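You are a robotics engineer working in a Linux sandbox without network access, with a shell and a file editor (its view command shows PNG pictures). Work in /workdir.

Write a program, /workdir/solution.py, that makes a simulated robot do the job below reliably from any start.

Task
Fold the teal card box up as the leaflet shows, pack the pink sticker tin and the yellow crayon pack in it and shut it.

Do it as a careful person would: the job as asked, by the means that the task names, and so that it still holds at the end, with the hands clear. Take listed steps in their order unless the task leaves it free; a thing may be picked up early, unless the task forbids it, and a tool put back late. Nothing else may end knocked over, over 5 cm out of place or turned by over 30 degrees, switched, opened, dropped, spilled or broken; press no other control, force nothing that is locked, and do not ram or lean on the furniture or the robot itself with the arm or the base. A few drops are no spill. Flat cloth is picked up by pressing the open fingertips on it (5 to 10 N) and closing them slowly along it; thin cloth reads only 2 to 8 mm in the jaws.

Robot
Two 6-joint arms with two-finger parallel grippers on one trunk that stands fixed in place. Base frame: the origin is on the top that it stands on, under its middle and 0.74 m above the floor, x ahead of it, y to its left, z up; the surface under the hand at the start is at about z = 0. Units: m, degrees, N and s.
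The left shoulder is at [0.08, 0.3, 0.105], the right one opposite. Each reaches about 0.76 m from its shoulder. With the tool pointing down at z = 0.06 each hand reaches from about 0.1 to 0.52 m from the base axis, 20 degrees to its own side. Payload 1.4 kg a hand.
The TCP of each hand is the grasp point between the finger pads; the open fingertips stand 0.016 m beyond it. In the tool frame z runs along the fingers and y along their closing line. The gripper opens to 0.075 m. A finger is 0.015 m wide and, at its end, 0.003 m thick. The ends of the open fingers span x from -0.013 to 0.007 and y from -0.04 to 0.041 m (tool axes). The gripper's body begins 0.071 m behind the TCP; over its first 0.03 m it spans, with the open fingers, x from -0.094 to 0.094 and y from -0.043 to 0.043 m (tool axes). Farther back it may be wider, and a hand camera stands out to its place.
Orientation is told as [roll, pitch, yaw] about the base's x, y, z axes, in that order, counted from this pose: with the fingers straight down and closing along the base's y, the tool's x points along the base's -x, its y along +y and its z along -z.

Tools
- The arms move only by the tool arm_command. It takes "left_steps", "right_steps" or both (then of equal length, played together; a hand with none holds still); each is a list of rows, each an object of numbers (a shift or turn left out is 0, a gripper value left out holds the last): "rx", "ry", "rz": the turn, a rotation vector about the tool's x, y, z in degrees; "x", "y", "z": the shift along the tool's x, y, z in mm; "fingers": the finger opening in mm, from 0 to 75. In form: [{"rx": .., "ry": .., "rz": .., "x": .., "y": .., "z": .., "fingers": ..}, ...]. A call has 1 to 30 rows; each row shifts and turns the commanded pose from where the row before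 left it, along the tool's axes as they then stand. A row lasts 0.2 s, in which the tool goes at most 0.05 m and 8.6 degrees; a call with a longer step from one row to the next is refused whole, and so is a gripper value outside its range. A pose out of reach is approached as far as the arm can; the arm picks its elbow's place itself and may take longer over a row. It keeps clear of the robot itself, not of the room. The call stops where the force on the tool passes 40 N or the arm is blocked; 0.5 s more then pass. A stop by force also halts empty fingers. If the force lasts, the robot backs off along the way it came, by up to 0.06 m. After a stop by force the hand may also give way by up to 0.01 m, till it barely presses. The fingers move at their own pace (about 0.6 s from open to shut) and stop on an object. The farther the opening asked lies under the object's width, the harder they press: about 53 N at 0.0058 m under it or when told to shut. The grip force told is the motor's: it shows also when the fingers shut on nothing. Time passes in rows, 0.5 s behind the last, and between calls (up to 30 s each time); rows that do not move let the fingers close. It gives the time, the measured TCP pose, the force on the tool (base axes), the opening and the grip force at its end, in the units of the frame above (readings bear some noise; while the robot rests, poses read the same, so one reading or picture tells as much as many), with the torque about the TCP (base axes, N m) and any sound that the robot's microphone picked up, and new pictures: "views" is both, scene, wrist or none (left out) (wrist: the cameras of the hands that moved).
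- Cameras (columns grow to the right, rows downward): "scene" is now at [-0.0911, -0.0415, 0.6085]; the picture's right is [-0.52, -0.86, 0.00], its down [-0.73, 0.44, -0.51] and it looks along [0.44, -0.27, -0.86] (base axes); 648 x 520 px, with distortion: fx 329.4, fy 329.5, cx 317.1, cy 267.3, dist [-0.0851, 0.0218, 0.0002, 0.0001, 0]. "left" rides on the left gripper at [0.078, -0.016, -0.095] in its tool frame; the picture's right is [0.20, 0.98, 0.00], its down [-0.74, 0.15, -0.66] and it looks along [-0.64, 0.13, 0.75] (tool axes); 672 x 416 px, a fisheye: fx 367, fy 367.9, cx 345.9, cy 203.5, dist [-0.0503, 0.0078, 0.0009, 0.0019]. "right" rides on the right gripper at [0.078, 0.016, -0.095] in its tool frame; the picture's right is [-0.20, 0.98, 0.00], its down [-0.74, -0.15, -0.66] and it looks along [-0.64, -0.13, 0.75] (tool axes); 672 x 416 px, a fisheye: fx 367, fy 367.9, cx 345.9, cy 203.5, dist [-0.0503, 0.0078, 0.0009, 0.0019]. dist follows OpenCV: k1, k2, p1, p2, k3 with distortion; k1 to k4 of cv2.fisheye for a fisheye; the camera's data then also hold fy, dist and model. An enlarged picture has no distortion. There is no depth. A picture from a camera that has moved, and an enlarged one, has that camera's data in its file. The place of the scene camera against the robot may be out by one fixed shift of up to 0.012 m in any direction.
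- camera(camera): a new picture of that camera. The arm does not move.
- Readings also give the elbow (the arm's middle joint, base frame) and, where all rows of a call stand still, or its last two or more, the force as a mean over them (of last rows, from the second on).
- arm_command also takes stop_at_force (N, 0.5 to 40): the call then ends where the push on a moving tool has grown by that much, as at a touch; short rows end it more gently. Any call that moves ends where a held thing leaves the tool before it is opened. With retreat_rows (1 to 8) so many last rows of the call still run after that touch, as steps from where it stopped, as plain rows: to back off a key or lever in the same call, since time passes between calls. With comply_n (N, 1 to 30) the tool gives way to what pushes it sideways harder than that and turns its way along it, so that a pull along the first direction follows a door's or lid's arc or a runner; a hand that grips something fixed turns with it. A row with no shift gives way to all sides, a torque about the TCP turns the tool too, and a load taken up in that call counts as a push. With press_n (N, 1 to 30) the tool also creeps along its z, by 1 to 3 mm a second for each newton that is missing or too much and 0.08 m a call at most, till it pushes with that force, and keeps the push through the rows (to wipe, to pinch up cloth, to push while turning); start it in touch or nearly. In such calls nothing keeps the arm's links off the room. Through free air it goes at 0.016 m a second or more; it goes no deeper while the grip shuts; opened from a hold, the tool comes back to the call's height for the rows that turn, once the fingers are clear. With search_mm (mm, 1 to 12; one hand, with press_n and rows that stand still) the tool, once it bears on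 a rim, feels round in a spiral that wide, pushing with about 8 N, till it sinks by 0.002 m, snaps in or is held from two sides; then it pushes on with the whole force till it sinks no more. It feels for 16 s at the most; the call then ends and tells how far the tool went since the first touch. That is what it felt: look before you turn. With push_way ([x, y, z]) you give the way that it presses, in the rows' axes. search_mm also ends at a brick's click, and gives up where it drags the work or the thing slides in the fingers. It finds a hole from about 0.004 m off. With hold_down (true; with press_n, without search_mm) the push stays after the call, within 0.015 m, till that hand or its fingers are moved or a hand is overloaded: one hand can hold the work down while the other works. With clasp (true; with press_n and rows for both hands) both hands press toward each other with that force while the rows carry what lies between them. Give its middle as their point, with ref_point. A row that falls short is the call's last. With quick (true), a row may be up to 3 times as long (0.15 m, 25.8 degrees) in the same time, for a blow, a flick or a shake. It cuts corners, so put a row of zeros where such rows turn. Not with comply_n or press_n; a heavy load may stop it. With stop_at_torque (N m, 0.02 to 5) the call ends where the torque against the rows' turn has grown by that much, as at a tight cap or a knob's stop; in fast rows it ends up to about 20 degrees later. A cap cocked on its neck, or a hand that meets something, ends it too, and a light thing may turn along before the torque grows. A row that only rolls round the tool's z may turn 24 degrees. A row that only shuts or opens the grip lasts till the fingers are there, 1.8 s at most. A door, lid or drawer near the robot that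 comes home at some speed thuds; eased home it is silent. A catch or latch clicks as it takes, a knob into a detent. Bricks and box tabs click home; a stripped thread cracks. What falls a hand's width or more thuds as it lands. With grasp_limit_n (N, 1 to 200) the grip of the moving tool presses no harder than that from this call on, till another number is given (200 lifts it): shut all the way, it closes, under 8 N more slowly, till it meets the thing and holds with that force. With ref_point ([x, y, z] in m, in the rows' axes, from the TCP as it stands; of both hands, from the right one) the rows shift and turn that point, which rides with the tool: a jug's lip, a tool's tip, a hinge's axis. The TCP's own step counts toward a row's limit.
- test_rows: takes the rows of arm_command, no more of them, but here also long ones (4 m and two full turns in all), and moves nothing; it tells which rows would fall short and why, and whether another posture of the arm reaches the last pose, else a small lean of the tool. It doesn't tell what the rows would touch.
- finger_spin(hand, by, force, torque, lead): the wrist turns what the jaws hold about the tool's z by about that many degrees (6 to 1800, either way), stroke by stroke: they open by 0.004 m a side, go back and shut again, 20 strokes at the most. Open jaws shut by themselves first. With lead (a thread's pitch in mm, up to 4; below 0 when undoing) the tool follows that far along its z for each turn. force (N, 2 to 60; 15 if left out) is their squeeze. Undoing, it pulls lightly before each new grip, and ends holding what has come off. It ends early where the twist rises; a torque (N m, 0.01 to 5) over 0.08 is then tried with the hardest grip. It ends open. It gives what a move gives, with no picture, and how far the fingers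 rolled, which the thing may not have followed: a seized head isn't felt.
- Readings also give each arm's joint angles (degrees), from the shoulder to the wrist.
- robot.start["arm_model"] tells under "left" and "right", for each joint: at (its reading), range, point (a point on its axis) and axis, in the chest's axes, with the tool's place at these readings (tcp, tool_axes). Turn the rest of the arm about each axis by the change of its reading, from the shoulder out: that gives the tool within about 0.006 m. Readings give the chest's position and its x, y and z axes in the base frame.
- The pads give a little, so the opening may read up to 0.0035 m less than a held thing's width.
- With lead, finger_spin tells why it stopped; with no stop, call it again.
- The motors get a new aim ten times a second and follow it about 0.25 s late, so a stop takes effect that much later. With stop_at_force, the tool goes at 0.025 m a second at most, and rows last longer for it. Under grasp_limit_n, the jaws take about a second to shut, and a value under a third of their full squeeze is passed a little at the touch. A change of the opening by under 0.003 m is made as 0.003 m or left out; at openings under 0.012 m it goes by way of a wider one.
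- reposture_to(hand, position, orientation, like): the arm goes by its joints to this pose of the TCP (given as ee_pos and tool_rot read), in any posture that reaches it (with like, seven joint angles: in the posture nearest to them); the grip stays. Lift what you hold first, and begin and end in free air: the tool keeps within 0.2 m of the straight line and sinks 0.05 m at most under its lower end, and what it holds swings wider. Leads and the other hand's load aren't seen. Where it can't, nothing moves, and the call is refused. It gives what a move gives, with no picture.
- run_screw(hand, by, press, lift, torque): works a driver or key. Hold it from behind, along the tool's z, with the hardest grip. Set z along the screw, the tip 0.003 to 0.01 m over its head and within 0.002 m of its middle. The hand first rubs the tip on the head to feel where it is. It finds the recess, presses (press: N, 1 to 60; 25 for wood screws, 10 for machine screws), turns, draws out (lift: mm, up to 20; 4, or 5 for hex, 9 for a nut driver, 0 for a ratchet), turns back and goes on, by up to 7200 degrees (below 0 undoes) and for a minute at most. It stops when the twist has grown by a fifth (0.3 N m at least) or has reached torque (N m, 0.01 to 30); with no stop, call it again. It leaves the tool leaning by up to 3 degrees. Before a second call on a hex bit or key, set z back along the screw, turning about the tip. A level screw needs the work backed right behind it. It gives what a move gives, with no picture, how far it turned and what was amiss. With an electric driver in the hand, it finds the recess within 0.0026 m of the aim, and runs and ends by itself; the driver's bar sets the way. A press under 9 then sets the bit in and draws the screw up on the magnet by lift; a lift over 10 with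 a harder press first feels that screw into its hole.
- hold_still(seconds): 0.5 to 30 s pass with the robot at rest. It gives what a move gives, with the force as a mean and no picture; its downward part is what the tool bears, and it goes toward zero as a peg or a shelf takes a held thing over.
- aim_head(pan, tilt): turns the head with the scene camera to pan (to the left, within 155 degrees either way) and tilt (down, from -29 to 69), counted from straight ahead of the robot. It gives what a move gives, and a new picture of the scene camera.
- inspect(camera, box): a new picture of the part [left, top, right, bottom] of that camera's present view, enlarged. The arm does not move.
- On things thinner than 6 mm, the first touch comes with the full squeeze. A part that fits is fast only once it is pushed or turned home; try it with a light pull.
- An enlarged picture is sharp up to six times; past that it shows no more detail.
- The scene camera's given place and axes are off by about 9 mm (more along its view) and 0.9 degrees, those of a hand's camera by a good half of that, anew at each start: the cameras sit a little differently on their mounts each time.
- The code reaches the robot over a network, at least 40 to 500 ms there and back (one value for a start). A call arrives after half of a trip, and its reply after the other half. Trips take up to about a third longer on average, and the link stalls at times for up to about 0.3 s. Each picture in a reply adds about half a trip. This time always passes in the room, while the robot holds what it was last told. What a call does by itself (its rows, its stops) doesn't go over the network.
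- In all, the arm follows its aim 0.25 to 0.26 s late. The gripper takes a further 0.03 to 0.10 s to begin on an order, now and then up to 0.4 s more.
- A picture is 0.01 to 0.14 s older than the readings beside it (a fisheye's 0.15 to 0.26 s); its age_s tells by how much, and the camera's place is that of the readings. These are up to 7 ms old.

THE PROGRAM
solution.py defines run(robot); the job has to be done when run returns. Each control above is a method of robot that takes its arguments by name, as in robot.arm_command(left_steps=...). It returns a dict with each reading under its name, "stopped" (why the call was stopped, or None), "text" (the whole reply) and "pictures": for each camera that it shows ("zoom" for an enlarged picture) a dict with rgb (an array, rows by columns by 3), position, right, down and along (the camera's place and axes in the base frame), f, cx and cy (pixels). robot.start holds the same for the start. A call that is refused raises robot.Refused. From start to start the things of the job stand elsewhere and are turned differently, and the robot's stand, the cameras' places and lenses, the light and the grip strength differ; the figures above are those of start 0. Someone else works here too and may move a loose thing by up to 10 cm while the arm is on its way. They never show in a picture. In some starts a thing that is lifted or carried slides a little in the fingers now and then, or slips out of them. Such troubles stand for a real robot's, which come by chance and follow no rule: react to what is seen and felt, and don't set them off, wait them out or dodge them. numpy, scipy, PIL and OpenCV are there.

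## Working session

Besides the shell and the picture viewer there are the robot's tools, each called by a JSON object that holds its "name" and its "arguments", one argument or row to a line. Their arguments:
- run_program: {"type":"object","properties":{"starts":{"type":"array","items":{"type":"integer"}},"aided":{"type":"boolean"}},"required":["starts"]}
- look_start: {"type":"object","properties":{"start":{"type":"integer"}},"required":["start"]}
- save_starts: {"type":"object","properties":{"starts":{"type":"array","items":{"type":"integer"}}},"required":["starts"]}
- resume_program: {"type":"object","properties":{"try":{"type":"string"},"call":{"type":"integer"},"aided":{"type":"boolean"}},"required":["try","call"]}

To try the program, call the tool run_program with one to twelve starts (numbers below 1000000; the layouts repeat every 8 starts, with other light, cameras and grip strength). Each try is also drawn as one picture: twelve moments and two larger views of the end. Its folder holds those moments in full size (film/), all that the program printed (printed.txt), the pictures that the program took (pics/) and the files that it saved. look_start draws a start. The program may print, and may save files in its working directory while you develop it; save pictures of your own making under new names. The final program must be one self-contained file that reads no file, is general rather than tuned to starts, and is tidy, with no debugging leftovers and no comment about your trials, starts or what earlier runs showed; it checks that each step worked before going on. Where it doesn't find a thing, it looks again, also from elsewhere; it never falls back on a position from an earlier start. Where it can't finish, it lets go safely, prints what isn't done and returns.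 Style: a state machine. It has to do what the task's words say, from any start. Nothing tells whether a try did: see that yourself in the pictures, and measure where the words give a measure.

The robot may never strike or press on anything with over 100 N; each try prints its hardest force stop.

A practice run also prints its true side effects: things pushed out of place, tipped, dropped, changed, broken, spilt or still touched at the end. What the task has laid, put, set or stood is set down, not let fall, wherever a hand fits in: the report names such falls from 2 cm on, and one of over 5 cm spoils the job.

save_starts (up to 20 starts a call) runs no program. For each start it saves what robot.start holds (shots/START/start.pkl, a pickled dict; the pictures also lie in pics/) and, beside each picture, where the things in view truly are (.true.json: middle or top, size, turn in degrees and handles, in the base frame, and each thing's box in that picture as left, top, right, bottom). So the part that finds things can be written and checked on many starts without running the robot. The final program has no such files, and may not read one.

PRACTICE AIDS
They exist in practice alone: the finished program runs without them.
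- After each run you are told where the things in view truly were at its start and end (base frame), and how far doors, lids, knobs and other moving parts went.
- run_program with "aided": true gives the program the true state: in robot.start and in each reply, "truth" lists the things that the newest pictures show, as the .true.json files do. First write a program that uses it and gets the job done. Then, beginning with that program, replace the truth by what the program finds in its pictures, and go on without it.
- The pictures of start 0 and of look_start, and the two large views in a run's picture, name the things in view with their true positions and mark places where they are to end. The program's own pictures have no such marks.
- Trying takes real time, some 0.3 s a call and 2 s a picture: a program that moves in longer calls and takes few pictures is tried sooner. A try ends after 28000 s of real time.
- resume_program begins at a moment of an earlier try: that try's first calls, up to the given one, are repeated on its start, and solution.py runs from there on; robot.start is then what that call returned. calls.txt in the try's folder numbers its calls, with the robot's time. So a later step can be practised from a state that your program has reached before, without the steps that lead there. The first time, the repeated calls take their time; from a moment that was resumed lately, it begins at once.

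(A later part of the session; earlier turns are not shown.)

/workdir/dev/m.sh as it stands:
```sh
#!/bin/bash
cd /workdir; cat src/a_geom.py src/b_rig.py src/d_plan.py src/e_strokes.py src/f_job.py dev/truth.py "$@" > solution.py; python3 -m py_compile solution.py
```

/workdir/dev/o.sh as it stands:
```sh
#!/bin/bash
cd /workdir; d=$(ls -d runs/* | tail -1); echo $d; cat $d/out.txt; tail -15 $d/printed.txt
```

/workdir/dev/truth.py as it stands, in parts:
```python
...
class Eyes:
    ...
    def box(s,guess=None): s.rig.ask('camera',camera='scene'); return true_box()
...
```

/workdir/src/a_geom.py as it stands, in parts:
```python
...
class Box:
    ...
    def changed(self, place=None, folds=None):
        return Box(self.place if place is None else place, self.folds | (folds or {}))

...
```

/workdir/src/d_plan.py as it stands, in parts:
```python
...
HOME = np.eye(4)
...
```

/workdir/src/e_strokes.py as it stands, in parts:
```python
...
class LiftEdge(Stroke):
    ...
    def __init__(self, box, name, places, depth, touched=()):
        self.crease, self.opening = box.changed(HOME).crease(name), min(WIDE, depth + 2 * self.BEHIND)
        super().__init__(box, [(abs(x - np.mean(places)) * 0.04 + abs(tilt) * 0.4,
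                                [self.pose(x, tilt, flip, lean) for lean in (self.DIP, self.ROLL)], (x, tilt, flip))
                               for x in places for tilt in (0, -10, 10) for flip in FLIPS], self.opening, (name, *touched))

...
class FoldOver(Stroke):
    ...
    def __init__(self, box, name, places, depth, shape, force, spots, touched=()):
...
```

```bash
cd /workdir; cat src/d_plan.py src/e_strokes.py
```

```text
# ---------------------------------------------------------------- choosing how to do a stroke

GOOD_ENOUGH, WORKABLE = 6.0, -12.0
HOME = np.eye(4)


def worth(clearance):
    return np.interp(clearance, [-100, 0, 6, 20], [-500, -40, 8, 20])


def holds_at(spots):
    """Ways to press shut fingertips on the spots (x, y, cost) of the flat card."""
    slants = ((14, 0, 0), (0, 0, 1.5), (27, 0, 2.5), (14, 16, 2), (14, -16, 2))
    return [(cost + extra, fingertip(shift(x, y, CARD) @ spin("z", yaw) @ spin("x", lean) @ spin("y", -tilt), 1))
            for x, y, cost in spots for yaw in range(0, 360, 30) for tilt, lean, extra in slants]


class Stroke:
    """Work on the box by one hand, while the other may hold it down. Poses are in the box's frame.

    ways: (cost, key poses, settings); gap: the fingers' opening; touched: panels that the working hand may meet;
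    spots: where the other hand may press; folds: the creases' angles at the stroke's far end.
    """

    def __init__(self, box, ways, gap, touched, spots=(), folds=None):
        self.box, self.gap, self.touched, self.folds = box, gap, touched, folds
        ways, holds = sorted(ways, key=lambda way: way[0]), sorted(holds_at(spots), key=lambda hold: hold[0])
        self.costs, self.poses = np.array([way[0] for way in ways]), np.array([way[1] for way in ways])
        self.settings = [way[2] for way in ways]
        self.hold_costs, self.holds = np.array([hold[0] for hold in holds]), np.array([[hold[1]] for hold in holds])
        if holds:
            self.keep_likely_holds()

    def keep_likely_holds(self):
        """Weed out the holds that are in the way of the box or of the working hand, wherever the box lies."""
        home = self.box.changed(HOME)
        room = Room(home.blocks() + home.changed(folds=self.folds).blocks(), None)
        holding = hand_balls(self.holds[:, 0], 0.0, 0)
        clear = (room.distance(holding) - BALL_RADII[:HAND_COUNT]).min(1)
        working = hand_balls(self.poses[:2], self.gap, 0)[:, :, FINGER_COUNT:-3].mean(0).reshape(-1, 3)
        apart = np.linalg.norm(holding[:, FINGER_COUNT:, None] - working, axis=-1).min((1, 2))
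        scores = worth(clear) - self.hold_costs + 0.1 * np.minimum(apart, 130)
        kept = np.argsort(-scores)[:260]
        self.hold_costs, self.holds = self.hold_costs[kept], self.holds[kept]

    @staticmethod
    def ranked(room, hand, poses, costs, gap, most):
        """(score, clearance, index, joint angles) of the reachable ones among the pose lists, the best first."""
        joints = joints_for(hand, poses)
        chosen = np.flatnonzero(room.joint_room(hand, joints).min(1) > 0.5)[:most]
        if not len(chosen):
            return []
        clear = room.clearance(hand, joints[chosen].reshape(-1, 6), gap, True).reshape(len(chosen), -1).min(1)
        scores = worth(clear) - costs[chosen]
        return [(scores[i], clear[i], chosen[i], joints[chosen[i]]) for i in np.argsort(-scores)]

    def best(self, place, around, least=-np.inf):
        """(score, working hand, settings, holding pose) with the box at that place; the hand is None if none beats least."""
        box, best = self.box.changed(place), (least, None, None, None)
        room = around.including(box.blocks(self.touched))
        for hand in HANDS:
            ways = [way for way in self.ranked(room, hand, place @ self.poses, self.costs, self.gap, 90) if way[0] > best[0]]
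            if ways and not len(self.holds):
                best = (ways[0][0], hand, self.settings[ways[0][2]], None)
            elif ways:
                hold_room = around.including(box.blocks() + box.changed(folds=self.folds).blocks(set(PANELS) - set(self.touched)))
                holds = self.ranked(hold_room, OTHER[hand], place @ self.holds, self.hold_costs, 0.0, 130)
                if not holds:
                    continue
                hold_clear, hold_index = np.array([hold[1] for hold in holds]), np.array([hold[2] for hold in holds])
                holding = room.covers(OTHER[hand], np.array([hold[3][0] for hold in holds]), 0.0).astype(np.float32)
                for score, clear, index, joints in ways[:24]:
                    if score <= best[0]:
                        break
                    least_clear, costs = np.minimum(hold_clear, clear), self.costs[index] + self.hold_costs[hold_index]
                    for cover in room.covers(hand, joints[::-1], self.gap).astype(np.float32):
                        hopeful = worth(least_clear) - costs > best[0]
                        if hopeful.any():
                            least_clear[hopeful] = np.minimum(least_clear[hopeful], arms_apart(holding[hopeful], cover))
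                    scores = worth(least_clear) - costs
                    if scores.max() > best[0]:
                        best = (scores.max(), hand, self.settings[index], place @ self.holds[hold_index[scores.argmax()], 0])
        return best


# ---------------------------------------------------------------- the strokes

FLIPS = (1, -1)


def sprung(angle):
    """Where a crease comes to rest after it was bent this far."""
    return 0.58 * (angle - 15.5)


class LiftEdge(Stroke):
    """Pinch a flat panel between its edge and a fingertip behind its crease, and roll it up a little."""
    BEHIND, DIP, ROLL = 7.0, -4.0, 30.0

    def __init__(self, box, name, places, depth, touched=()):
        self.crease, self.opening = box.changed(HOME).crease(name), min(WIDE, depth + 2 * self.BEHIND)
        super().__init__(box, [(abs(x - np.mean(places)) * 0.04 + abs(tilt) * 0.4,
                                [self.pose(x, tilt, flip, lean) for lean in (self.DIP, self.ROLL)], (x, tilt, flip))
                               for x in places for tilt in (0, -10, 10) for flip in FLIPS], self.opening, (name, *touched))

    def pose(self, x, tilt, flip, lean):
        return fingertip(self.crease @ shift(x, -self.BEHIND, CARD / 2) @ spin("x", lean) @ spin("y", tilt), flip, self.opening / 2)

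    def do(self, job, arm, settings, hold):
        landing, pivot = job.box.place @ self.pose(*settings, self.DIP), job.box.place @ self.crease
        arm.travel(shift(z=35) @ landing, job.room(), self.opening)
        arm.move([shift(z=5) @ landing])
        arm.stay(7, press_n=26)
        arm.stay(4, 0, press_n=26, grasp_limit_n=13)
        show(arm, "pinch", job.box.place @ self.crease)
        pivot[:3, 3] = carry(arm.aim(), [0, -settings[-1] * arm.gap() / 2, TIP])
        arm.move([pivot @ spin("x", angle) @ inverse(pivot) @ arm.aim() for angle in np.linspace(0, self.ROLL - self.DIP, 9)[1:]],
                 press_n=21)
        show(arm, "roll", job.box.place @ self.crease)
        arm.stay(2, WIDE, grasp_limit_n=200)
        arm.rise(35)


class FoldOver(Stroke):
    """Hook a pad under a panel's raised edge and lay the panel over, farther than it is to stay, since it springs back.

    shape: for the panel and those that rise with it, the creases' angles at a few stations of the stroke.
    """

    def __init__(self, box, name, places, depth, shape, force, spots, touched=()):
        self.home, self.depth, self.force = box.changed(HOME), depth, force
        self.root = self.home.changed(folds=dict.fromkeys(shape, 0)).frames()[name]
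        stations = np.array([[box.folds[panel], *angles] for panel, angles in shape.items()])
        self.angles = np.linspace(stations[:, 0].sum(), stations[:, -1].sum(), 21)
        folds = [{panel: np.interp(angle, stations.sum(0), row) for panel, row in zip(shape, stations)} for angle in self.angles]
        self.frames = [inverse(self.root) @ self.home.changed(folds=fold).frames()[name] for fold in folds]
        self.under = min(13.0, carry(self.frames[0], [0, depth, 0])[2])
        ways = [(abs(x - np.mean(places)) * 0.03 + abs(tilt) * 0.15 + (30 + lean) * 0.45,
                 [self.pose(x, lean, tilt, flip, i) for i in range(0, 21, 5)], (x, lean, tilt, flip))
                for x in places for lean in (-30, -22, -15) for tilt in (-25, -12, 0, 12, 25) for flip in FLIPS]
        super().__init__(box, ways, 36.0, (*shape, *touched), spots, folds[15])

    def pad(self, x, lean, i, bite=0.0):
        """Where the outer fingertip is at the stroke's i-th step."""
        reach = self.depth - bite * np.interp(self.angles[i], [45, 90], [1, 0])
        if self.angles[i] < 90 + lean:
            return carry(self.frames[i], [x, reach, -CARD / 2]) + carry(spin("x", lean), [0, 0, -self.under])
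        return carry(self.frames[i], [x, reach - 13, -CARD / 2])

    def pose(self, x, lean, tilt, flip, i, bite=0.0):
        lean = np.interp(self.angles[i], [60, 150], [lean, min(lean / 2, -8)])
        return fingertip(self.root @ shift(*self.pad(x, lean, i, bite)) @ spin("x", lean) @ spin("y", tilt), flip, -18.0)

    def do(self, job, arm, settings, hold):
        place, root = job.box.place, job.box.place @ self.root
        landing = np.array([settings[0], carry(self.frames[0], [0, self.depth + 8, 0])[1], -CARD / 2])
        start = shift(*root[:3, :3] @ (landing - self.pad(*settings[:2], 0))) @ place @ self.pose(*settings, 0)
        arm.travel(shift(z=30) @ start, job.room(), self.gap)
        job.hold_down(arm.other(), hold, 18)
        arm.move([shift(z=6) @ start])
        arm.stay(6, press_n=4)
        P("error", (arm.pose() - start)[2, 3])
        place = shift(z=np.clip((arm.pose() - start)[2, 3], -8, 8)) @ place
        arm.move([place @ self.pose(*settings, i, 4) for i in range(21)])
        show(arm, "over", root)
        if self.force:
            arm.stay(10, press_n=self.force)
            show(arm, "press", root)
        arm.move([place @ self.pose(*settings, i) for i in range(20, 0, -1) if self.angles[i] > 50])
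        arm.rise(35)


class RollInnerWall(Stroke):
    """Lead the inner wall over the ears with one finger while the other backs the front wall, and squeeze it home.

    The front wall is kept short of upright: past that it would lever the ears in under the inner wall.
    """
    CHAIN = ("front wall", "wall top", "inner wall")
    # The three creases' angles, the inner fingertip's distance from the last of them, and the hand's lean.
    FREE = ((62, 4, 16, 50, 20), (76, 9, 21, 49, 20), (80, 18, 28, 46, 20), (81, 30, 38, 43, 20), (82, 43, 50, 40, 20))
    BACKED = ((86, 48, 54, 39, 18), (86, 56, 60, 39, 14), (86, 64, 67, 39, 11), (86, 72, 74, 39, 7), (87, 80, 81, 39, 3),
              (88, 87, 87, 39, 0))

    def __init__(self, box, spots):
        self.home = box.changed(HOME)
        ways = [(abs(x) * 0.05 + abs(tilt) * 0.2, [pose for pose, _ in self.path(x, tilt, flip)[:-2:2]], (x, tilt, flip))
                for x in (-20, 0, 20) for tilt in (-12, 0, 12) for flip in FLIPS]
        super().__init__(box, ways, 50.0, (*self.CHAIN, "left front ear", "right front ear"), spots,
                         dict(zip(self.CHAIN, (90, 40, 40))))

    def path(self, x, tilt, flip):
        """The hand's poses and openings."""
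        stations = [(carry(self.home.frames()["inner wall"], [0, 50, -CARD / 2]) - [0, 26, 0], 20, 40)]
        for station in self.FREE + self.BACKED:
            *angles, reach, lean = station
            tip = carry(self.home.changed(folds=dict(zip(self.CHAIN, angles))).frames()["inner wall"], [0, reach, -CARD / 2])
            tip[1] -= np.interp(sum(angles), [120, 190], [4, 0])
            wall, closing = self.home.changed(folds={"front wall": angles[0]}).frames()["front wall"], spin("x", lean)[:3, 1]
            gap = (carry(inverse(wall), tip)[2] + CARD / 2) / (closing @ wall[:3, 2]) if station in self.BACKED else WIDE
            stations.append((tip, lean, gap))
        return [(fingertip(shift(x, *tip[1:]) @ spin("x", lean) @ spin("y", tilt), flip, -gap / 2), gap) for tip, lean, gap in stations]

    def do(self, job, arm, settings, hold):
        path = [(job.box.place @ pose, gap) for pose, gap in self.path(*settings)]
        arm.travel(shift(z=35) @ path[0][0], job.room(), path[0][1])
        job.hold_down(arm.other(), hold, 18)
        arm.move([path[0][0]])
        poses, gaps = [], []
        for (a, gap_a), (b, gap_b) in zip(path, path[1:]):
            steps = between(a, b, 6, 4)
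            poses += steps
            gaps += list(np.linspace(gap_a, gap_b, len(steps) + 1)[1:])
        arm.play(poses, gaps)
        show(arm, "down")
        arm.stay(3, 0, grasp_limit_n=30)
        show(arm, "squeezed")
        arm.stay(2, 30, grasp_limit_n=200)
        show(arm, "open")
        arm.rise(55)


class TurnEar(Stroke):
    """Take an ear between the pads and turn it about its crease until it nearly meets its side wall."""
    SIDE_AT = 87.0

    def __init__(self, box, name, far, spots):
        self.name, self.side, self.home, self.far = name, PANELS[name][0], box.changed(HOME), far
        self.up = np.sign(self.home.frames()[name][2, 0])
        ways = [(abs(tilt - 12) * 0.2, [self.pose(tilt, flip, angle) for angle in np.linspace(box.folds[name], far, 6)], (tilt, flip))
                for tilt in (-12, -6, 0, 6, 12, 18, 25) for flip in FLIPS]
        super().__init__(box, ways, 10.0, (name, self.side), spots, {name: 90})

    def pose(self, tilt, flip, angle):
        """Tilt leans the hand out toward the ear's end."""
        side = np.interp(angle - self.home.folds[self.name], [0, 40], [self.home.folds[self.side], self.SIDE_AT])
        ear = self.home.changed(folds={self.name: angle, self.side: side}).frames()[self.name]
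        return fingertip(ear @ shift(6 * self.up, 42, 0) @ spin("y", 90 * self.up) @ spin("z", 90) @ spin("y", tilt), flip)

    def do(self, job, arm, settings, hold):
        place, first = job.box.place, self.home.folds[self.name]
        start = place @ self.pose(*settings, first)
        arm.travel(start @ shift(z=-40), job.room(), 36)
        job.hold_down(arm.other(), hold, 12)
        arm.move([start])
        arm.stay(3, 0, grasp_limit_n=200)
        show(arm, "gripped")
        if arm.gap() > 8:
            raise Hitch("the ear is not between the pads")
        arm.play([place @ self.pose(*settings, angle) for angle in np.linspace(first, self.far, int((self.far - first) / 7))])
        show(arm, "round")
        arm.play([place @ self.pose(*settings, angle) for angle in np.linspace(self.far, sprung(self.far), 11)])
        show(arm, "back")
        arm.stay(2, 24)
        arm.move([arm.aim() @ shift(z=-40)])


def glide(start, goal, count):
    """Places of the box on the way from start to goal, both included."""
    x, y, _ = unplanar(start)
    change = np.r_[goal[:2, 3] - start[:2, 3], unplanar(inverse(start) @ goal)[2]]
    return [planar(*(np.r_[x, y, unplanar(start)[2]] + part * change)) for part in np.linspace(0, 1, count)]


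class Drag(Stroke):
    """Slide the flat card with fingertips pressed on its base."""
    TRAIL = 11.0

    def __init__(self, box, goal):
        self.goal = goal
        moves = inverse(box.place) @ np.array(glide(box.place, goal, 3))
        super().__init__(box, [(cost, moves @ pose, pose) for cost, pose in holds_at([(0, 0, 0), (0, 55, 0), (55, 0, 1), (55, 55, 1), (0, -50, 1)])],
                         0.0, ())

    def do(self, job, arm, pose, hold):
        start = job.box.place @ pose
        arm.travel(shift(z=30) @ start, job.room(), 0)
        arm.move([shift(z=4) @ start])
        arm.stay(6, press_n=6)
        way = (self.goal - job.box.place)[:3, 3]
        arm.move([shift(*(way + unit(way) * self.TRAIL)) @ arm.aim()], step=8, press_n=6)
        arm.move([shift(*(25 * UP - unit(way) * self.TRAIL)) @ arm.aim()], step=8)


class Carry(Stroke):
    """Slide and turn the box, held by a wall that stands."""

    def __init__(self, box, goal, walls):
        self.goal = goal
        moves = inverse(box.place) @ np.array(glide(box.place, goal, 5))
        frames = box.changed(HOME).frames()
        grips = [(abs(x) * 0.04 + abs(tilt) * 0.15, fingertip(frames[wall] @ shift(x, 32, 0) @ spin("x", -90) @ spin("y", tilt), flip))
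                 for wall in walls for x in (-40, 0, 40) for tilt in (-25, -12, 0, 12, 25) for flip in FLIPS]
        super().__init__(box, [(cost, [shift(z=35) @ grip, *(moves @ grip), shift(z=35) @ moves[-1] @ grip], grip) for cost, grip in grips],
                         36.0, tuple(PANELS))

    def do(self, job, arm, grip, hold):
        start = job.box.place @ grip
        arm.travel(start @ shift(z=-45), job.room(), self.gap)
        arm.move([start])
        arm.stay(3, 0, grasp_limit_n=20)
        show(arm, "gripped")
        if arm.gap() > 8:
            raise Hitch("the wall is not between the pads")
        arm.move([shift(z=1.5) @ place @ grip for place in glide(job.box.place, self.goal, 7)], step=12, turn=4)
        arm.stay(2, self.gap, grasp_limit_n=200)
        arm.move([arm.aim() @ shift(z=-45)])
```

```bash
cd /workdir; cat src/f_job.py dev/truth.py
```

```text
# ---------------------------------------------------------------- the job

class Bench:
    """The two arms at work on the box, with what is known of it and of the things around it."""

    def __init__(self, rig, eyes):
        self.rig, self.eyes = rig, eyes
        self.box, self.around = None, Room([], rig.offsets)

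    def room(self):
        return self.around.including(self.box.blocks())

    def park(self, *arms):
        for arm in arms or self.rig.arms.values():
            arm.travel(PARKED[arm.hand], self.room())

    def look(self):
        self.park()
        self.box = self.eyes.box(self.box)

    def hold_down(self, arm, pose, force):
        arm.travel(shift(z=30) @ pose, self.room(), 0)
        arm.move([shift(z=5) @ pose])
        arm.stay(7, press_n=force, hold_down=True)
        show(arm, "hold")

    def perform(self, stroke, after=None):
        """Do a stroke where the box lies, then look at the result; after: the box as it is expected then."""
        score, hand, settings, hold = stroke.best(self.box.place, self.around, WORKABLE)
        P("--", type(stroke).__name__, round(score, 1), hand, settings if np.ndim(settings) < 2 else "", "" if hold is None else carry(inverse(self.box.place) @ hold, [0, 0, TIP]), "call", self.rig.calls)
        if hand is None:
            raise Hitch("no hand can reach")
        arm = self.rig.arms[hand]
        stroke.do(self, arm, settings, hold)
        if hold is not None:
            arm.other().rise(25, step=8)
        self.box = after or self.box
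        self.park(*([arm.other(), arm] if hold is not None else [arm]))
        self.look()
        show(arm, "SET")

    def room_for_box(self, places):
        """Least distance of the card, at any of these places, from the things around it and from the table's near edge."""
        rim = np.vstack([np.linspace(a, b, int(np.linalg.norm(b - a) / 20) + 2)
                         for corners in self.box.changed(HOME).corners().values() for a, b in zip(corners, np.roll(corners, 1, 0))])
        points = np.vstack([carry(place, rim) for place in places])
        return min(self.around.distance(points).min(), points[:, 0].min() + 75)

    def make_room(self, strokes):
        """Move the box, if need be, to where the hands can do these strokes."""
        def score(place, least):
            result = np.inf
            for stroke in strokes:
                result = min(result, stroke.best(place, self.around, least)[0])
                if result <= least:
                    break
            return result

        for _ in range(4):
            start = self.box.place
            best, move = score(start, -300), None
            if best >= GOOD_ENOUGH:
                return
            walls = [wall for wall in ("right side", "left side") if 65 < self.box.folds[wall] < 110]
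            x, y, yaw = unplanar(start)
            turns = range(-90, 91, 15) if walls else [0]
            changes = sorted(itertools.product(range(-140, 141, 20), range(-280, 281, 40), turns), key=lambda change: effort(*change))
            need = min(14.0, self.room_for_box([start]) - 1)
            for dx, dy, turn in changes:
                cost, goal = 2 + effort(dx, dy, turn), planar(x + dx, y + dy, yaw + turn)
                if best + cost > 17:
                    break
                if not (140 < x + dx < 360 and abs(y + dy) < 260) or self.room_for_box([goal]) < 14:
                    continue
                value = min(score(goal, best + cost), 17.0)
                if value > best + cost and self.room_for_box(glide(start, goal, 7)) >= need:
                    stroke = Carry(self.box, goal, walls) if walls else Drag(self.box, goal)
                    if stroke.best(start, self.around, 0.0)[1]:
                        best, move = value - cost, stroke
            if move is None:
                return
            P("MOVE to", unplanar(move.goal), best)
            self.perform(move, self.box.changed(move.goal))


def effort(dx, dy, turn):
    return math.hypot(dx, dy) * 0.02 + abs(turn) * 0.04


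def side_spots(sign):
    return [(-sign * u, v, cost) for u in (0, 50) for v, cost in ((-170, 10), (-110, 6), (-60, 0), (60, 0), (110, 6), (170, 10))]


ANYWHERE = [(u, v, cost) for u in (-50, 0, 50) for v, cost in ((-170, 3), (-110, 1), (-40, 0), (40, 0), (110, 1), (170, 3), (240, 4))]
ALONG = (-50, -25, 0, 25, 50)

np.set_printoptions(precision=1,suppress=True,linewidth=170)
import pickle, time, traceback
OFF={'left':np.array([1.52,0.82,0.05,2.93,0.81,1.5]),'right':np.array([0.27,0.7,-0.1,0.26,-1.92,-1.97])}
TXT=open('out.txt','w')
def P(*a): print(*a,file=TXT,flush=True)
TRUTH={}; LAST={}
def note(r):
    for t in r.get('truth') or []: TRUTH[t['name']]=t
    for k,v in r.items():
        if 'sound' in k or 'hear' in k or 'micro' in k: P('SOUND',k,v)
_ask=Rig.ask
def ask(s,c,**k):
    r=_ask(s,c,**k); note(r); return r
Rig.ask=ask
def true_box():
    t=TRUTH['teal card box']; x,y=np.array(t['centre'][:2])*1000; yaw=t['yaw']
    return Box(planar(x,y,yaw),{n:TRUTH['teal card box '+n]['now'] for n in PANELS if 'teal card box '+n in TRUTH})
def true_things():
    t=TRUTH.get('card box leaflet',dict(centre=[0.515,-0.027,0.133],yaw=-98)); L=planar(t['centre'][0]*1000,t['centre'][1]*1000,t['yaw'])
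    out=[(L@shift(0,-96,0)@spin('x',-22)@shift(0,60,143),np.array([210,60,143.]))]
    for n in('pink sticker tin','yellow crayon pack'):
        if n in TRUTH:
            t=TRUTH[n]; out.append((shift(*np.array(t['centre'])*1000)@spin('z',t['yaw']),np.array(t['size'])*500))
    return out
def show(arm,tag='',frame=None):
    if 'teal card box' not in TRUTH: return
    h=arm.hand; r=arm.rig.reply; b=TRUTH['teal card box']; F=inverse(true_box().place if frame is None else frame); N=arm.pose(); A=arm.aim()
    P(tag,h[0],'tip',carry(F@N,[0,0,TIP]),'lag',F[:3,:3]@(carry(N,[0,0,TIP])-carry(A,[0,0,TIP])),'F',F[:3,:3]@r[h+'_ft_force'],'gap %.1f'%arm.gap(),'box',*[int(1000*c) for c in b['centre'][:2]],'%.0f'%b['yaw'],b['tilt'],
        ' '.join('%s=%.0f'%(''.join(w[0] for w in n[14:].split()),t['now']) for n,t in TRUTH.items() if 'now' in t and abs(t['now'])>1.5 and (tag=='SET' or abs(t['now']-LAST.get(n,0))>1.5)))
    if tag=='SET': LAST.update({n:t['now'] for n,t in TRUTH.items() if 'now' in t})
def zoom(rig,pt,w=70):
    c=rig.ask('camera',camera='scene')['pictures']['scene']; d=np.array(pt)/1000-c['position']
    a,e=(d@c['right'])/(d@c['along']),(d@c['down'])/(d@c['along']); k=c['dist']; r2=a*a+e*e; q=1+k[0]*r2+k[1]*r2*r2
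    u=np.clip(c['cx']+c['f']*a*q,w,648-w); v=np.clip(c['cy']+c['f']*e*q,w*.8,520-w*.8)
    rig.ask('inspect',camera='scene',box=[int(u-w),int(v-w*.8),int(u+w),int(v+w*.8)])
class Eyes:
    def __init__(s,rig):
        s.rig=rig; note(rig.robot.start)
        for h in HANDS: rig.offsets[h][:]=OFF[h]
    def box(s,guess=None): s.rig.ask('camera',camera='scene'); return true_box()
    def things(s): return true_things()
_ask2=Rig.ask
def ask2(s,c,**k):
    r=_ask2(s,c,**k); s.calls+=1; return r
Rig.ask=ask2; Rig.calls=0
def begin(robot):
    rig=Rig(robot); b=Bench(rig,Eyes(rig)); b.box=b.eyes.box(); b.around=Room(b.eyes.things(),rig.offsets); show(rig.arms['left'],'SET'); return b
def run(robot):
    try: main(begin(robot))
    except Exception: P(traceback.format_exc())
def side(b,n):
    s=1 if n.startswith('right') else -1; ears=(n[:-4]+'front ear',n[:-4]+'back ear')
    over=lambda box: FoldOver(box,n,ALONG,56.7,{n:[152]},12,side_spots(s),ears)
    b.make_room([over(b.box.changed(folds={n:10})),LiftEdge(b.box,n,ALONG,56.7)])
    b.perform(LiftEdge(b.box,n,ALONG,56.7))
    b.perform(over(b.box),b.box.changed(folds={n:80}))
def ear(b,n):
    while b.box.folds[n]<76:
        far=160
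        if b.box.folds[n]<35 and TurnEar(b.box,n,far,ANYWHERE).best(b.box.place,b.around,GOOD_ENOUGH)[1] is None: far=b.box.folds[n]+110
        b.make_room([TurnEar(b.box,n,far,ANYWHERE)]); b.perform(TurnEar(b.box,n,far,ANYWHERE),b.box.changed(folds={n:sprung(far)}))
BASE_SPOTS=[(u,v,c) for u in(-45,-20,0,20,45) for v,c in((20,0),(40,0),(55,1))]
def front(b,stage=0):
    over=lambda box: FoldOver(box,'inner wall',(-20,0,20),57.8,{'front wall':[35,88],'wall top':[10,9],'inner wall':[22,21]},0,BASE_SPOTS)
    if stage<1:
        b.make_room([over(b.box.changed(folds={'inner wall':10})),LiftEdge(b.box,'inner wall',(-20,0,20),57.8,('left front ear','right front ear'))])
        b.perform(LiftEdge(b.box,'inner wall',(-20,0,20),57.8,('left front ear','right front ear')))
    if stage<2: b.make_room([over(b.box)]); b.perform(over(b.box),b.box.changed(folds={'front wall':43,'wall top':0,'inner wall':12}))
    b.make_room([RollInnerWall(b.box,BASE_SPOTS)])
    b.perform(RollInnerWall(b.box,BASE_SPOTS),b.box.changed(folds={'front wall':90,'wall top':90,'inner wall':90}))
SLOW=[0,None]
_play=Arm.play
def play(s,poses,gaps=None,**k):
    n=SLOW[0]
    if not n or len(poses)<=n or 'press_n' in k or SLOW[1]: return _play(s,poses,gaps,**k)
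    for i in range(0,len(poses),n):
        _play(s,poses[i:i+n],gaps if np.ndim(gaps)==0 else gaps[i:i+n],**k); show(s,'  .%d'%i)
Arm.play=play
_travel=Arm.travel
def travel(s,*a,**k):
    SLOW[1]='travel'
    try: _travel(s,*a,**k)
    finally: SLOW[1]=None
Arm.travel=travel
```

```bash
cd /workdir; ls runs; cat runs/032_start6/out.txt; ls runs/032_start6 runs/032_start6/film; cat /tmp/x.py
```

```text
002_start0
003_start6
004_start6
005_start6
006_start6
007_start6
008_start6
009_start6
010_start6
011_start6
012_start6
013_start6
014_start6
015_start6
016_start6
017_start6
018_start6
019_start6
020_start6
021_start6
022_start6
023_start6
024_start6
025_start6
026_start6
027_start6
028_start6
029_start6
030_start6
031_start6
032_start6
SET l tip [-80.5 317.4 239.1] lag [0. 0. 0.] F [ 0.3  0.2 -0.8] gap 0.0 box 282 80 -7 0 lbe=82 rbe=84 ls=82 iw=12 rs=78 fw=48
-- RollInnerWall 15.0 right (-20, -12, -1) [-0. 55.  3.] call 1
hold l tip [-0.8 55.8  2.7] lag [-0.8  0.8  0. ] F [-1.9  1.2 19.2] gap 0.0 box 282 80 -7 0 rfe=82 lfe=82
  .0 r tip [ -20.7 -184.9   87.9] lag [-0.7 -0.3 -0.8] F [-0.1 -0.8 -0.9] gap 49.6 box 282 80 -7 0 rfe=82 lfe=82
  .2 r tip [ -19.8 -176.2   90. ] lag [ 0.2 -1.8 -1.3] F [-1.2 -3.1 -1.6] gap 59.5 box 282 80 -7 0 fw=52 rfe=82 lfe=82
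  .4 r tip [ -19.  -165.1   93.9] lag [ 1.  -0.9 -0.2] F [ 0.7 -2.4  0.4] gap 69.4 box 282 80 -7 0 fw=59 rfe=82 lfe=83
  .6 r tip [ -18.7 -154.9   96.6] lag [ 1.3 -1.   0.6] F [ 0.4 -1.7  0. ] gap 74.5 box 282 80 -7 0 iw=14 fw=65 rfe=83 lfe=84
  .8 r tip [ -19.8 -145.8   96. ] lag [ 0.2 -2.1 -1. ] F [-1.  -2.4  0.3] gap 74.5 box 282 80 -7 0 iw=14 fw=70 rfe=84 lfe=85
  .10 r tip [ -19.5 -135.8   97.3] lag [ 0.5 -2.3 -0.9] F [ 0.8 -2.1 -0.7] gap 74.5 box 282 80 -7 0 iw=14 fw=75 rfe=85 lfe=86
  .12 r tip [ -19.7 -126.1   98.3] lag [ 0.3 -2.9 -0.9] F [ 0.8 -2.2 -0.4] gap 74.5 box 282 80 -7 0 iw=14 wt=3 fw=80 rfe=87 lfe=87
  .14 r tip [ -19.6 -115.8   94.6] lag [ 0.4 -2.4 -0.3] F [ 0.4 -2.7  0.2] gap 74.5 box 282 80 -7 0 iw=15 wt=4 fw=85 rfe=88 lfe=89
  .16 r tip [ -18.9 -106.5   89. ] lag [ 1.1 -2.9 -1.6] F [-0.8 -2.8  0.4] gap 74.5 box 282 80 -7 0 iw=16 wt=4 fw=90 rfe=91 lfe=91
  .18 r tip [-18.6 -99.1  82.8] lag [ 1.4 -2.6 -0.3] F [-0.5 -3.6  1.2] gap 74.5 box 282 80 -7 0 iw=22 wt=10 fw=91 rfe=95 lfe=97
  .20 r tip [-18.4 -89.8  76.7] lag [ 1.6 -0.2  0.9] F [ 0.  -3.3  3.8] gap 74.5 box 282 80 -7 0 ls=80 iw=29 wt=16 fw=94 rfe=106 lfe=111
  .22 r tip [-17.9 -83.8  69.4] lag [2.1 2.  3.2] F [-0.5 -2.6  3.4] gap 74.5 box 282 80 -7 0 ls=80 iw=30 wt=28 fw=94 rfe=106 lfe=112
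  .24 r tip [-17.7 -80.3  62.2] lag [2.3 1.7 5.5] F [-1.8 -3.6  7.4] gap 74.5 box 282 80 -7 0 ls=80 iw=32 wt=37 fw=94 rfe=106 lfe=113
  .26 r tip [-17.4 -73.1  60.6] lag [ 2.6 -0.1  5.7] F [-4.  -7.5  9.2] gap 59.8 box 282 80 -7 0 ls=80 iw=43 wt=35 fw=94 rfe=107 lfe=113
  .28 r tip [-17.1 -66.3  59.8] lag [ 2.9 -2.3  6.6] F [-6.2 -9.7 17.2] gap 45.6 box 282 80 -7 0 ls=80 iw=51 wt=32 fw=94 rfe=107 lfe=112
  .30 r tip [-16.6 -65.9  55.4] lag [ 3.4 -1.4 10.3] F [-8.6 -8.8 20.4] gap 42.5 box 282 80 -7 0 ls=80 iw=57 wt=30 fw=93 rfe=107 lfe=111
  .32 r tip [-16.3 -66.8  52.7] lag [ 3.6  0.5 15.9] F [-12.6 -11.7  30.2] gap 38.1 box 282 81 -7 0 iw=60 wt=30 rs=80 fw=93 rfe=108 lfe=110
Traceback (most recent call last):
  File "solution.py", line 920, in run
    try: main(begin(robot))
         ~~~~^^^^^^^^^^^^^^
  File "solution.py", line 957, in main
    SLOW[0]=2; front(b,2)
               ~~~~~^^^^^
  File "solution.py", line 941, in front
    b.perform(RollInnerWall(b.box,BASE_SPOTS),b.box.changed(folds={'front wall':90,'wall top':90,'inner wall':90}))
    ~~~~~~~~~^^^^^^^^^^^^^^^^^^^^^^^^^^^^^^^^^^^^^^^^^^^^^^^^^^^^^^^^^^^^^^^^^^^^^^^^^^^^^^^^^^^^^^^^^^^^^^^^^^^^^^
  File "solution.py", line 809, in perform
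    stroke.do(self, arm, settings, hold)
    ~~~~~~~~~^^^^^^^^^^^^^^^^^^^^^^^^^^^
  File "solution.py", line 680, in do
    arm.play(poses, gaps)
    ~~~~~~~~^^^^^^^^^^^^^
  File "solution.py", line 948, in play
    _play(s,poses[i:i+n],gaps if np.ndim(gaps)==0 else gaps[i:i+n],**k); show(s,'  .%d'%i)
    ~~~~~^^^^^^^^^^^^^^^^^^^^^^^^^^^^^^^^^^^^^^^^^^^^^^^^^^^^^^^^^^^^^^
  File "solution.py", line 405, in play
    raise Hitch(f"{self.hand} arm: {trouble}")
<run_path>.Hitch: right arm: stopped in row 2 (right hand): the force on the tool passed its limit at 44 N (the readings are from after the stop); the commanded pose is now the measured one

runs/032_start6:
calls.txt
film
film.png
out.txt
pics
printed.txt
solution.py

runs/032_start6/film:
00_501s.png
01_540s.png
02_540s.png
03_573s.png
04_606s.png
05_606s.png
06_607s.png
07_607s.png
08_607s.png
09_639s.png
10_639s.png
11_644s.png
def main(b):
    SLOW[0]=2; front(b,2)
```

View /workdir/start0/pics/000_scene.png

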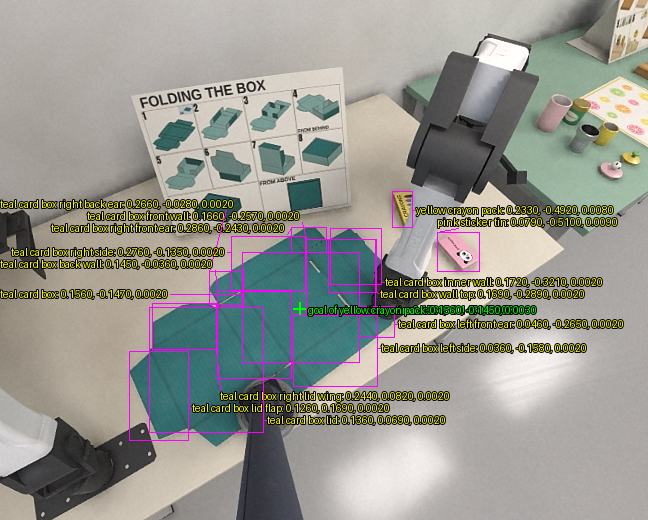

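View /workdir/runs/032_start6/film.png

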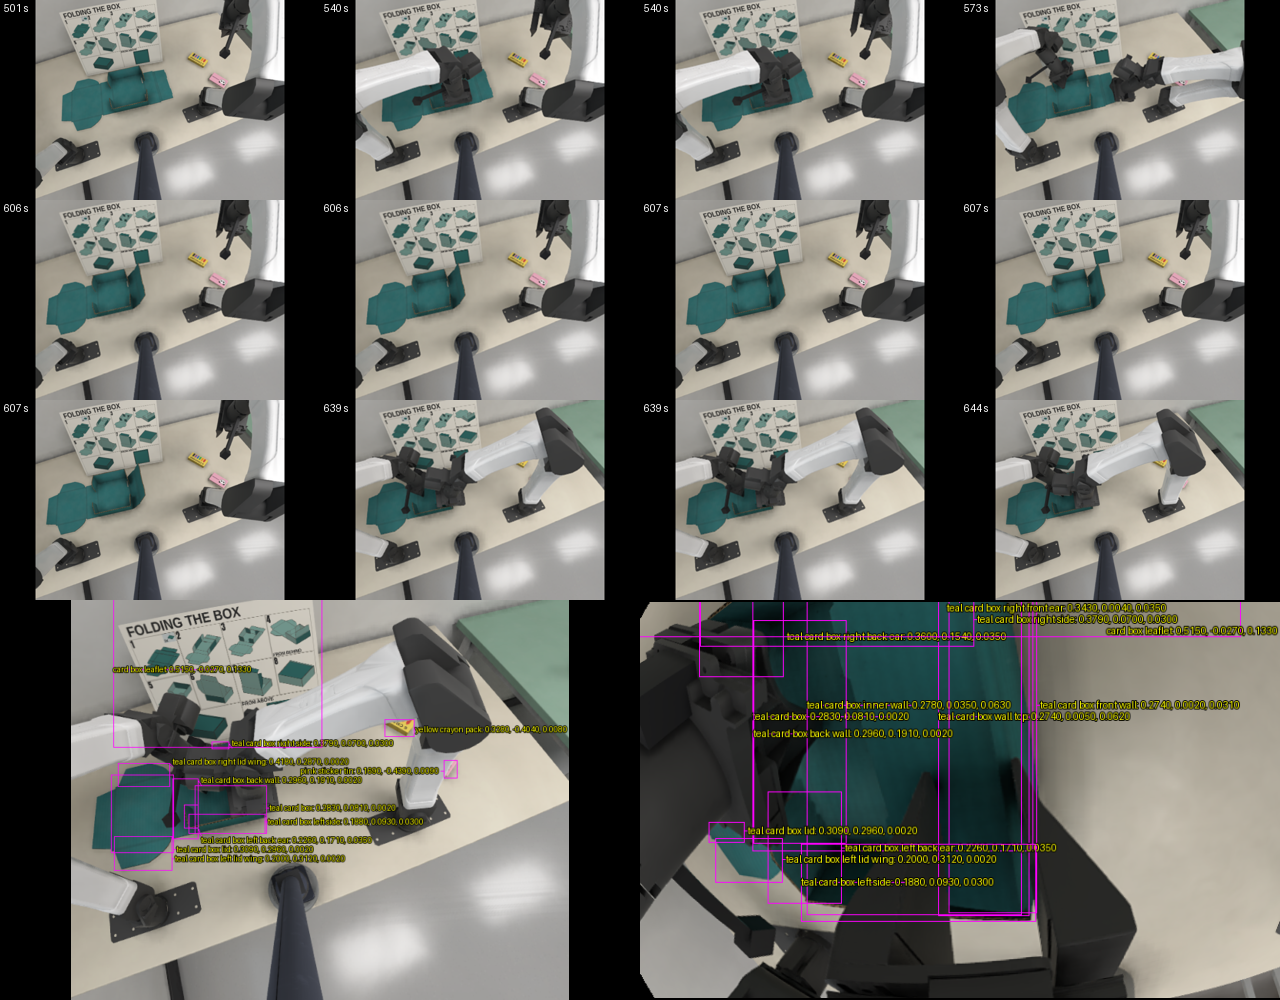

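```bash
cd /workdir; python3 - <<'E'
import re
s=open('src/e_strokes.py').read()
a=s.index('    FREE = ((62'); b=s.index('    def __init__(self, box, spots):\n        self.home = box.changed(HOME)\n        ways = [(abs(x) * 0.05')
s=s[:a]+'''    FREE = ((62, 2, 14, 50, 20), (80, 3, 15, 50, 20), (92, 6, 18, 50, 20), (95, 16, 26, 49, 20), (95, 30, 34, 47, 20),
            (86, 42, 42, 46, 20), (81, 50, 50, 45, 20))
    BACKED = ((81, 56, 56, 45, 16), (83, 62, 62, 44, 12), (85, 68, 68, 43, 9), (86, 74, 74, 42, 6), (87, 80, 81, 41, 3),
              (88, 87, 87, 40, 0))

'''+s[b:]
s=s.replace("tip[1] -= np.interp(sum(angles), [120, 190], [4, 0])","tip[1] -= np.interp(sum(angles), [120, 190], [3, 0])")
open('src/e_strokes.py','w').write(s)
E
dev/m.sh /tmp/x.py
```

```text
(no output)
```

{"name": "resume_program", "arguments": {
  "try": "031_start6",
  "call": 292,
  "aided": true
}}

```text
start 6: the program ran to its end; ended at 644 s after 28 calls; force stops 1, the hardest at 42 N; side effects: mail box is still touched; mail box front is still touched; mail box inner is still touched; picture: runs/033_start6/film.png
truly, at the start (base frame, m): teal card box middle [0.214, -0.122, 0.002], turned 1.0 degrees; pink sticker tin middle [0.169, -0.439, 0.009], turned 30.0 degrees; teal card box inside top [0.214, -0.12, 0.003], turned 1.0 degrees; yellow crayon pack middle [0.328, -0.404, 0.008], turned 32.0 degrees; teal card box right lid wing middle [0.321, 0.099, 0.002], turned to 0.0 degrees (shut 90.0, open 0.0); teal card box lid flap middle [0.211, 0.196, 0.002], turned to 0.0 degrees (shut 90.0, open 0.0); teal card box lid middle [0.212, 0.095, 0.002], turned to 0.0 degrees (shut 90.0, open 0.0); teal card box right back ear middle [0.334, -0.013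, 0.002], turned to 0.0 degrees (shut 90.0, open 0.0); card box leaflet middle [0.515, -0.027, 0.133], turned -98.0 degrees; teal card box left lid wing middle [0.102, 0.097, 0.002], turned to 0.0 degrees (shut 90.0, open 0.0); teal card box back wall middle [0.213, -0.011, 0.002], turned to -0.0 degrees (shut 90.0, open 0.0); teal card box inner wall middle [0.216, -0.297, 0.002], turned to -0.0 degrees (shut 90.0, open 0.0); teal card box wall top middle [0.216, -0.265, 0.002], turned to -0.0 degrees (shut 90.0, open 0.0); teal card box left front ear middle [0.095, -0.231, 0.002], turned to -0.0 degrees (shut 90.0, open 0.0); teal card box right side middle [0.335, -0.12, 0.002], turned to -0.0 degrees (shut 90.0, open 0.0); teal card box front wall middle [0.215, -0.232, 0.002], turned to -0.0 degrees (shut 90.0, open 0.0)
truly, at the end (base frame, m): teal card box middle [0.283, 0.081, 0.002], turned -7.0 degrees; pink sticker tin middle [0.169, -0.439, 0.009], turned 30.0 degrees; yellow crayon pack middle [0.328, -0.404, 0.008], turned 32.0 degrees; teal card box wall top middle [0.274, 0.004, 0.063], turned to 20.5 degrees (shut 90.0, open 0.0); teal card box inner wall middle [0.278, 0.033, 0.062], turned to 75.2 degrees (shut 90.0, open 0.0); teal card box front wall middle [0.274, 0.001, 0.031], turned to 92.1 degrees (shut 90.0, open 0.0); teal card box back wall middle [0.296, 0.191, 0.002], turned to 0.1 degrees (shut 90.0, open 0.0); teal card box right back ear middle [0.36, 0.154, 0.035], turned to 84.0 degrees (shut 90.0, open 0.0); teal card box left back ear middle [0.226, 0.171, 0.035], turned to 81.6 degrees (shut 90.0, open 0.0); teal card box right front ear middle [0.342, 0.001, 0.035], turned to 101.3 degrees (shut 90.0, open 0.0); teal card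 box right side middle [0.379, 0.07, 0.03], turned to 80.1 degrees (shut 90.0, open 0.0); teal card box left side middle [0.187, 0.093, 0.03], turned to 80.2 degrees (shut 90.0, open 0.0); teal card box lid middle [0.309, 0.296, 0.002], turned to -0.1 degrees (shut 90.0, open 0.0); teal card box right lid wing middle [0.418, 0.287, 0.002], turned to 0.3 degrees (shut 90.0, open 0.0); teal card box left lid wing middle [0.2, 0.312, 0.002], turned to 0.2 degrees (shut 90.0, open 0.0); card box leaflet middle [0.515, -0.027, 0.133], turned -98.0 degrees
truly, parts that move: teal card box right lid wing turns from 90 (shut) to 0 (open) degrees: 0 at the start, 0 to 0.3 on the way, 0.3 at the end; teal card box lid flap turns from 90 (shut) to 0 (open) degrees: 0 at the start, 0 to 0 on the way, 0 at the end; teal card box lid turns from 90 (shut) to 0 (open) degrees: 0 at the start, -0.1 to 0 on the way, -0.1 at the end; teal card box right back ear turns from 90 (shut) to 0 (open) degrees: 0 at the start, 0 to 84 on the way, 84 at the end; teal card box left lid wing turns from 90 (shut) to 0 (open) degrees: 0 at the start, 0 to 0.2 on the way, 0.2 at the end; teal card box back wall turns from 90 (shut) to 0 (open) degrees: -0 at the start, -0 to 0.1 on the way, 0.1 at the end; teal card box inner wall turns from 90 (shut) to 0 (open) degrees: -0 at the start, -0 to 81.9 on the way, 75.2 at the end; teal card box wall top turns from 90 (shut) to 0 (open) degrees: -0 at the start, -0 to 35.6 on the way, 20.5 at the end
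```

```bash
cd /workdir; dev/o.sh | cut -c1-190 | head -60
```

```text
runs/033_start6
SET l tip [-80.5 317.4 239.1] lag [0. 0. 0.] F [ 0.3  0.2 -0.8] gap 0.0 box 282 80 -7 0 lbe=82 rbe=84 ls=82 iw=12 rs=78 fw=48
-- RollInnerWall 15.0 right (-20, -12, -1) [-0. 55.  3.] call 1
hold l tip [-1.1 55.9  2.7] lag [-1.1  0.9  0. ] F [-0.9  0.7 19.6] gap 0.0 box 282 80 -7 0 rfe=82 lfe=82
  .0 r tip [ -20.7 -184.9   87. ] lag [-0.7 -1.2 -1.9] F [ 0.3 -0.9 -0.6] gap 51.7 box 282 80 -7 0 rfe=82 lfe=82
  .2 r tip [ -20.2 -174.5   90.5] lag [-0.2 -1.8 -1.2] F [-0.2 -1.5 -1. ] gap 63.6 box 282 80 -7 0 fw=54 rfe=82 lfe=82
  .4 r tip [ -19.3 -162.5   95. ] lag [ 0.7 -0.8  0.4] F [ 0.4 -3.  -0.6] gap 74.5 box 282 80 -7 0 iw=14 fw=61 rfe=82 lfe=83
  .6 r tip [ -19.2 -152.9   97.9] lag [ 0.8 -1.7  1.1] F [ 0.9 -1.4 -0.1] gap 74.5 box 282 80 -7 0 iw=14 fw=66 rfe=83 lfe=84
  .8 r tip [ -19.4 -142.9   99.1] lag [ 0.6 -2.1  0.1] F [-0.2 -1.7 -0.1] gap 74.5 box 282 80 -7 0 iw=14 fw=71 rfe=84 lfe=85
  .10 r tip [ -19.3 -133.6  100.8] lag [ 0.7 -3.3 -0.4] F [-0.1 -2.3  0.2] gap 74.5 box 282 80 -7 0 iw=14 fw=76 rfe=86 lfe=86
  .12 r tip [ -19.2 -122.3  101. ] lag [ 0.8 -3.  -0.6] F [ 0.3 -2.5 -0.6] gap 74.5 box 282 80 -7 0 iw=14 wt=3 fw=81 rfe=87 lfe=88
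  .14 r tip [ -19.3 -111.3  100.8] lag [ 0.7 -3.6  0.5] F [ 1.2 -2.6 -1. ] gap 74.5 box 282 80 -7 0 iw=15 wt=4 fw=87 rfe=89 lfe=89
  .16 r tip [-19.4 -99.9  97.4] lag [ 0.6 -3.8 -1.5] F [-0.  -2.4 -0.4] gap 74.5 box 282 80 -7 0 iw=18 wt=6 fw=90 rfe=91 lfe=91
  .18 r tip [-19.  -90.4  92.3] lag [ 1.  -4.  -0.9] F [-0.2 -3.2  1.6] gap 74.5 box 282 80 -7 0 iw=24 wt=11 fw=91 rfe=94 lfe=95
  .20 r tip [-19.  -81.   86.3] lag [ 1.  -4.4 -1.1] F [-0.  -4.   1.6] gap 74.5 box 282 80 -7 0 ls=80 iw=29 wt=15 fw=93 rfe=104 lfe=109
  .22 r tip [-19.1 -74.8  79.5] lag [ 0.9 -3.6  0.7] F [ 0.1 -1.9  2.7] gap 74.5 box 282 80 -7 0 ls=80 iw=31 wt=23 fw=94 rfe=106 lfe=111
  .24 r tip [-18.8 -69.8  70.9] lag [ 1.2 -4.2  0.6] F [-0.3 -2.3  4. ] gap 74.5 box 282 80 -7 0 ls=80 iw=31 wt=34 fw=94 rfe=106 lfe=112
  .26 r tip [-17.3 -69.   66.4] lag [2.7 3.4 5. ] F [-1.6 -0.6  4.6] gap 74.5 box 282 80 -7 0 ls=80 iw=34 wt=36 fw=94 rfe=106 lfe=112
  .28 r tip [-17.2 -68.3  60.5] lag [2.8 8.3 8.7] F [-2.3 -0.7  6.9] gap 74.5 box 282 80 -7 0 ls=80 iw=46 wt=31 fw=93 rfe=105 lfe=112
  .30 r tip [-16.9 -61.2  58.7] lag [3.1 7.9 9.5] F [-3.8 -5.8 11.7] gap 58.1 box 282 80 -7 0 ls=80 iw=60 wt=25 fw=93 rfe=105 lfe=110
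  .32 r tip [-16.8 -58.4  55.5] lag [ 3.2  6.7 11.7] F [-7.6 -7.6 18.7] gap 48.3 box 282 80 -7 0 ls=80 iw=70 wt=19 fw=93 rfe=103 lfe=108
  .34 r tip [-17.  -60.5  51. ] lag [ 3.   5.1 15. ] F [-13.   -8.1  28.6] gap 45.9 box 282 80 -7 0 ls=80 iw=82 wt=12 fw=92 rfe=102 lfe=103
Traceback (most recent call last):
  File "solution.py", line 921, in run
    try: main(begin(robot))
         ~~~~^^^^^^^^^^^^^^
  File "solution.py", line 958, in main
    SLOW[0]=2; front(b,2)
               ~~~~~^^^^^
  File "solution.py", line 942, in front
    b.perform(RollInnerWall(b.box,BASE_SPOTS),b.box.changed(folds={'front wall':90,'wall top':90,'inner wall':90}))
    ~~~~~~~~~^^^^^^^^^^^^^^^^^^^^^^^^^^^^^^^^^^^^^^^^^^^^^^^^^^^^^^^^^^^^^^^^^^^^^^^^^^^^^^^^^^^^^^^^^^^^^^^^^^^^^^
  File "solution.py", line 810, in perform
    stroke.do(self, arm, settings, hold)
    ~~~~~~~~~^^^^^^^^^^^^^^^^^^^^^^^^^^^
  File "solution.py", line 681, in do
    arm.play(poses, gaps)
    ~~~~~~~~^^^^^^^^^^^^^
  File "solution.py", line 949, in play
    _play(s,poses[i:i+n],gaps if np.ndim(gaps)==0 else gaps[i:i+n],**k); show(s,'  .%d'%i)
    ~~~~~^^^^^^^^^^^^^^^^^^^^^^^^^^^^^^^^^^^^^^^^^^^^^^^^^^^^^^^^^^^^^^
  File "solution.py", line 405, in play
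    raise Hitch(f"{self.hand} arm: {trouble}")
<run_path>.Hitch: right arm: stopped in row 2 (right hand): the force on the tool passed its limit at 42 N (the readings are from after the stop); the commanded pose is now the measured one
```

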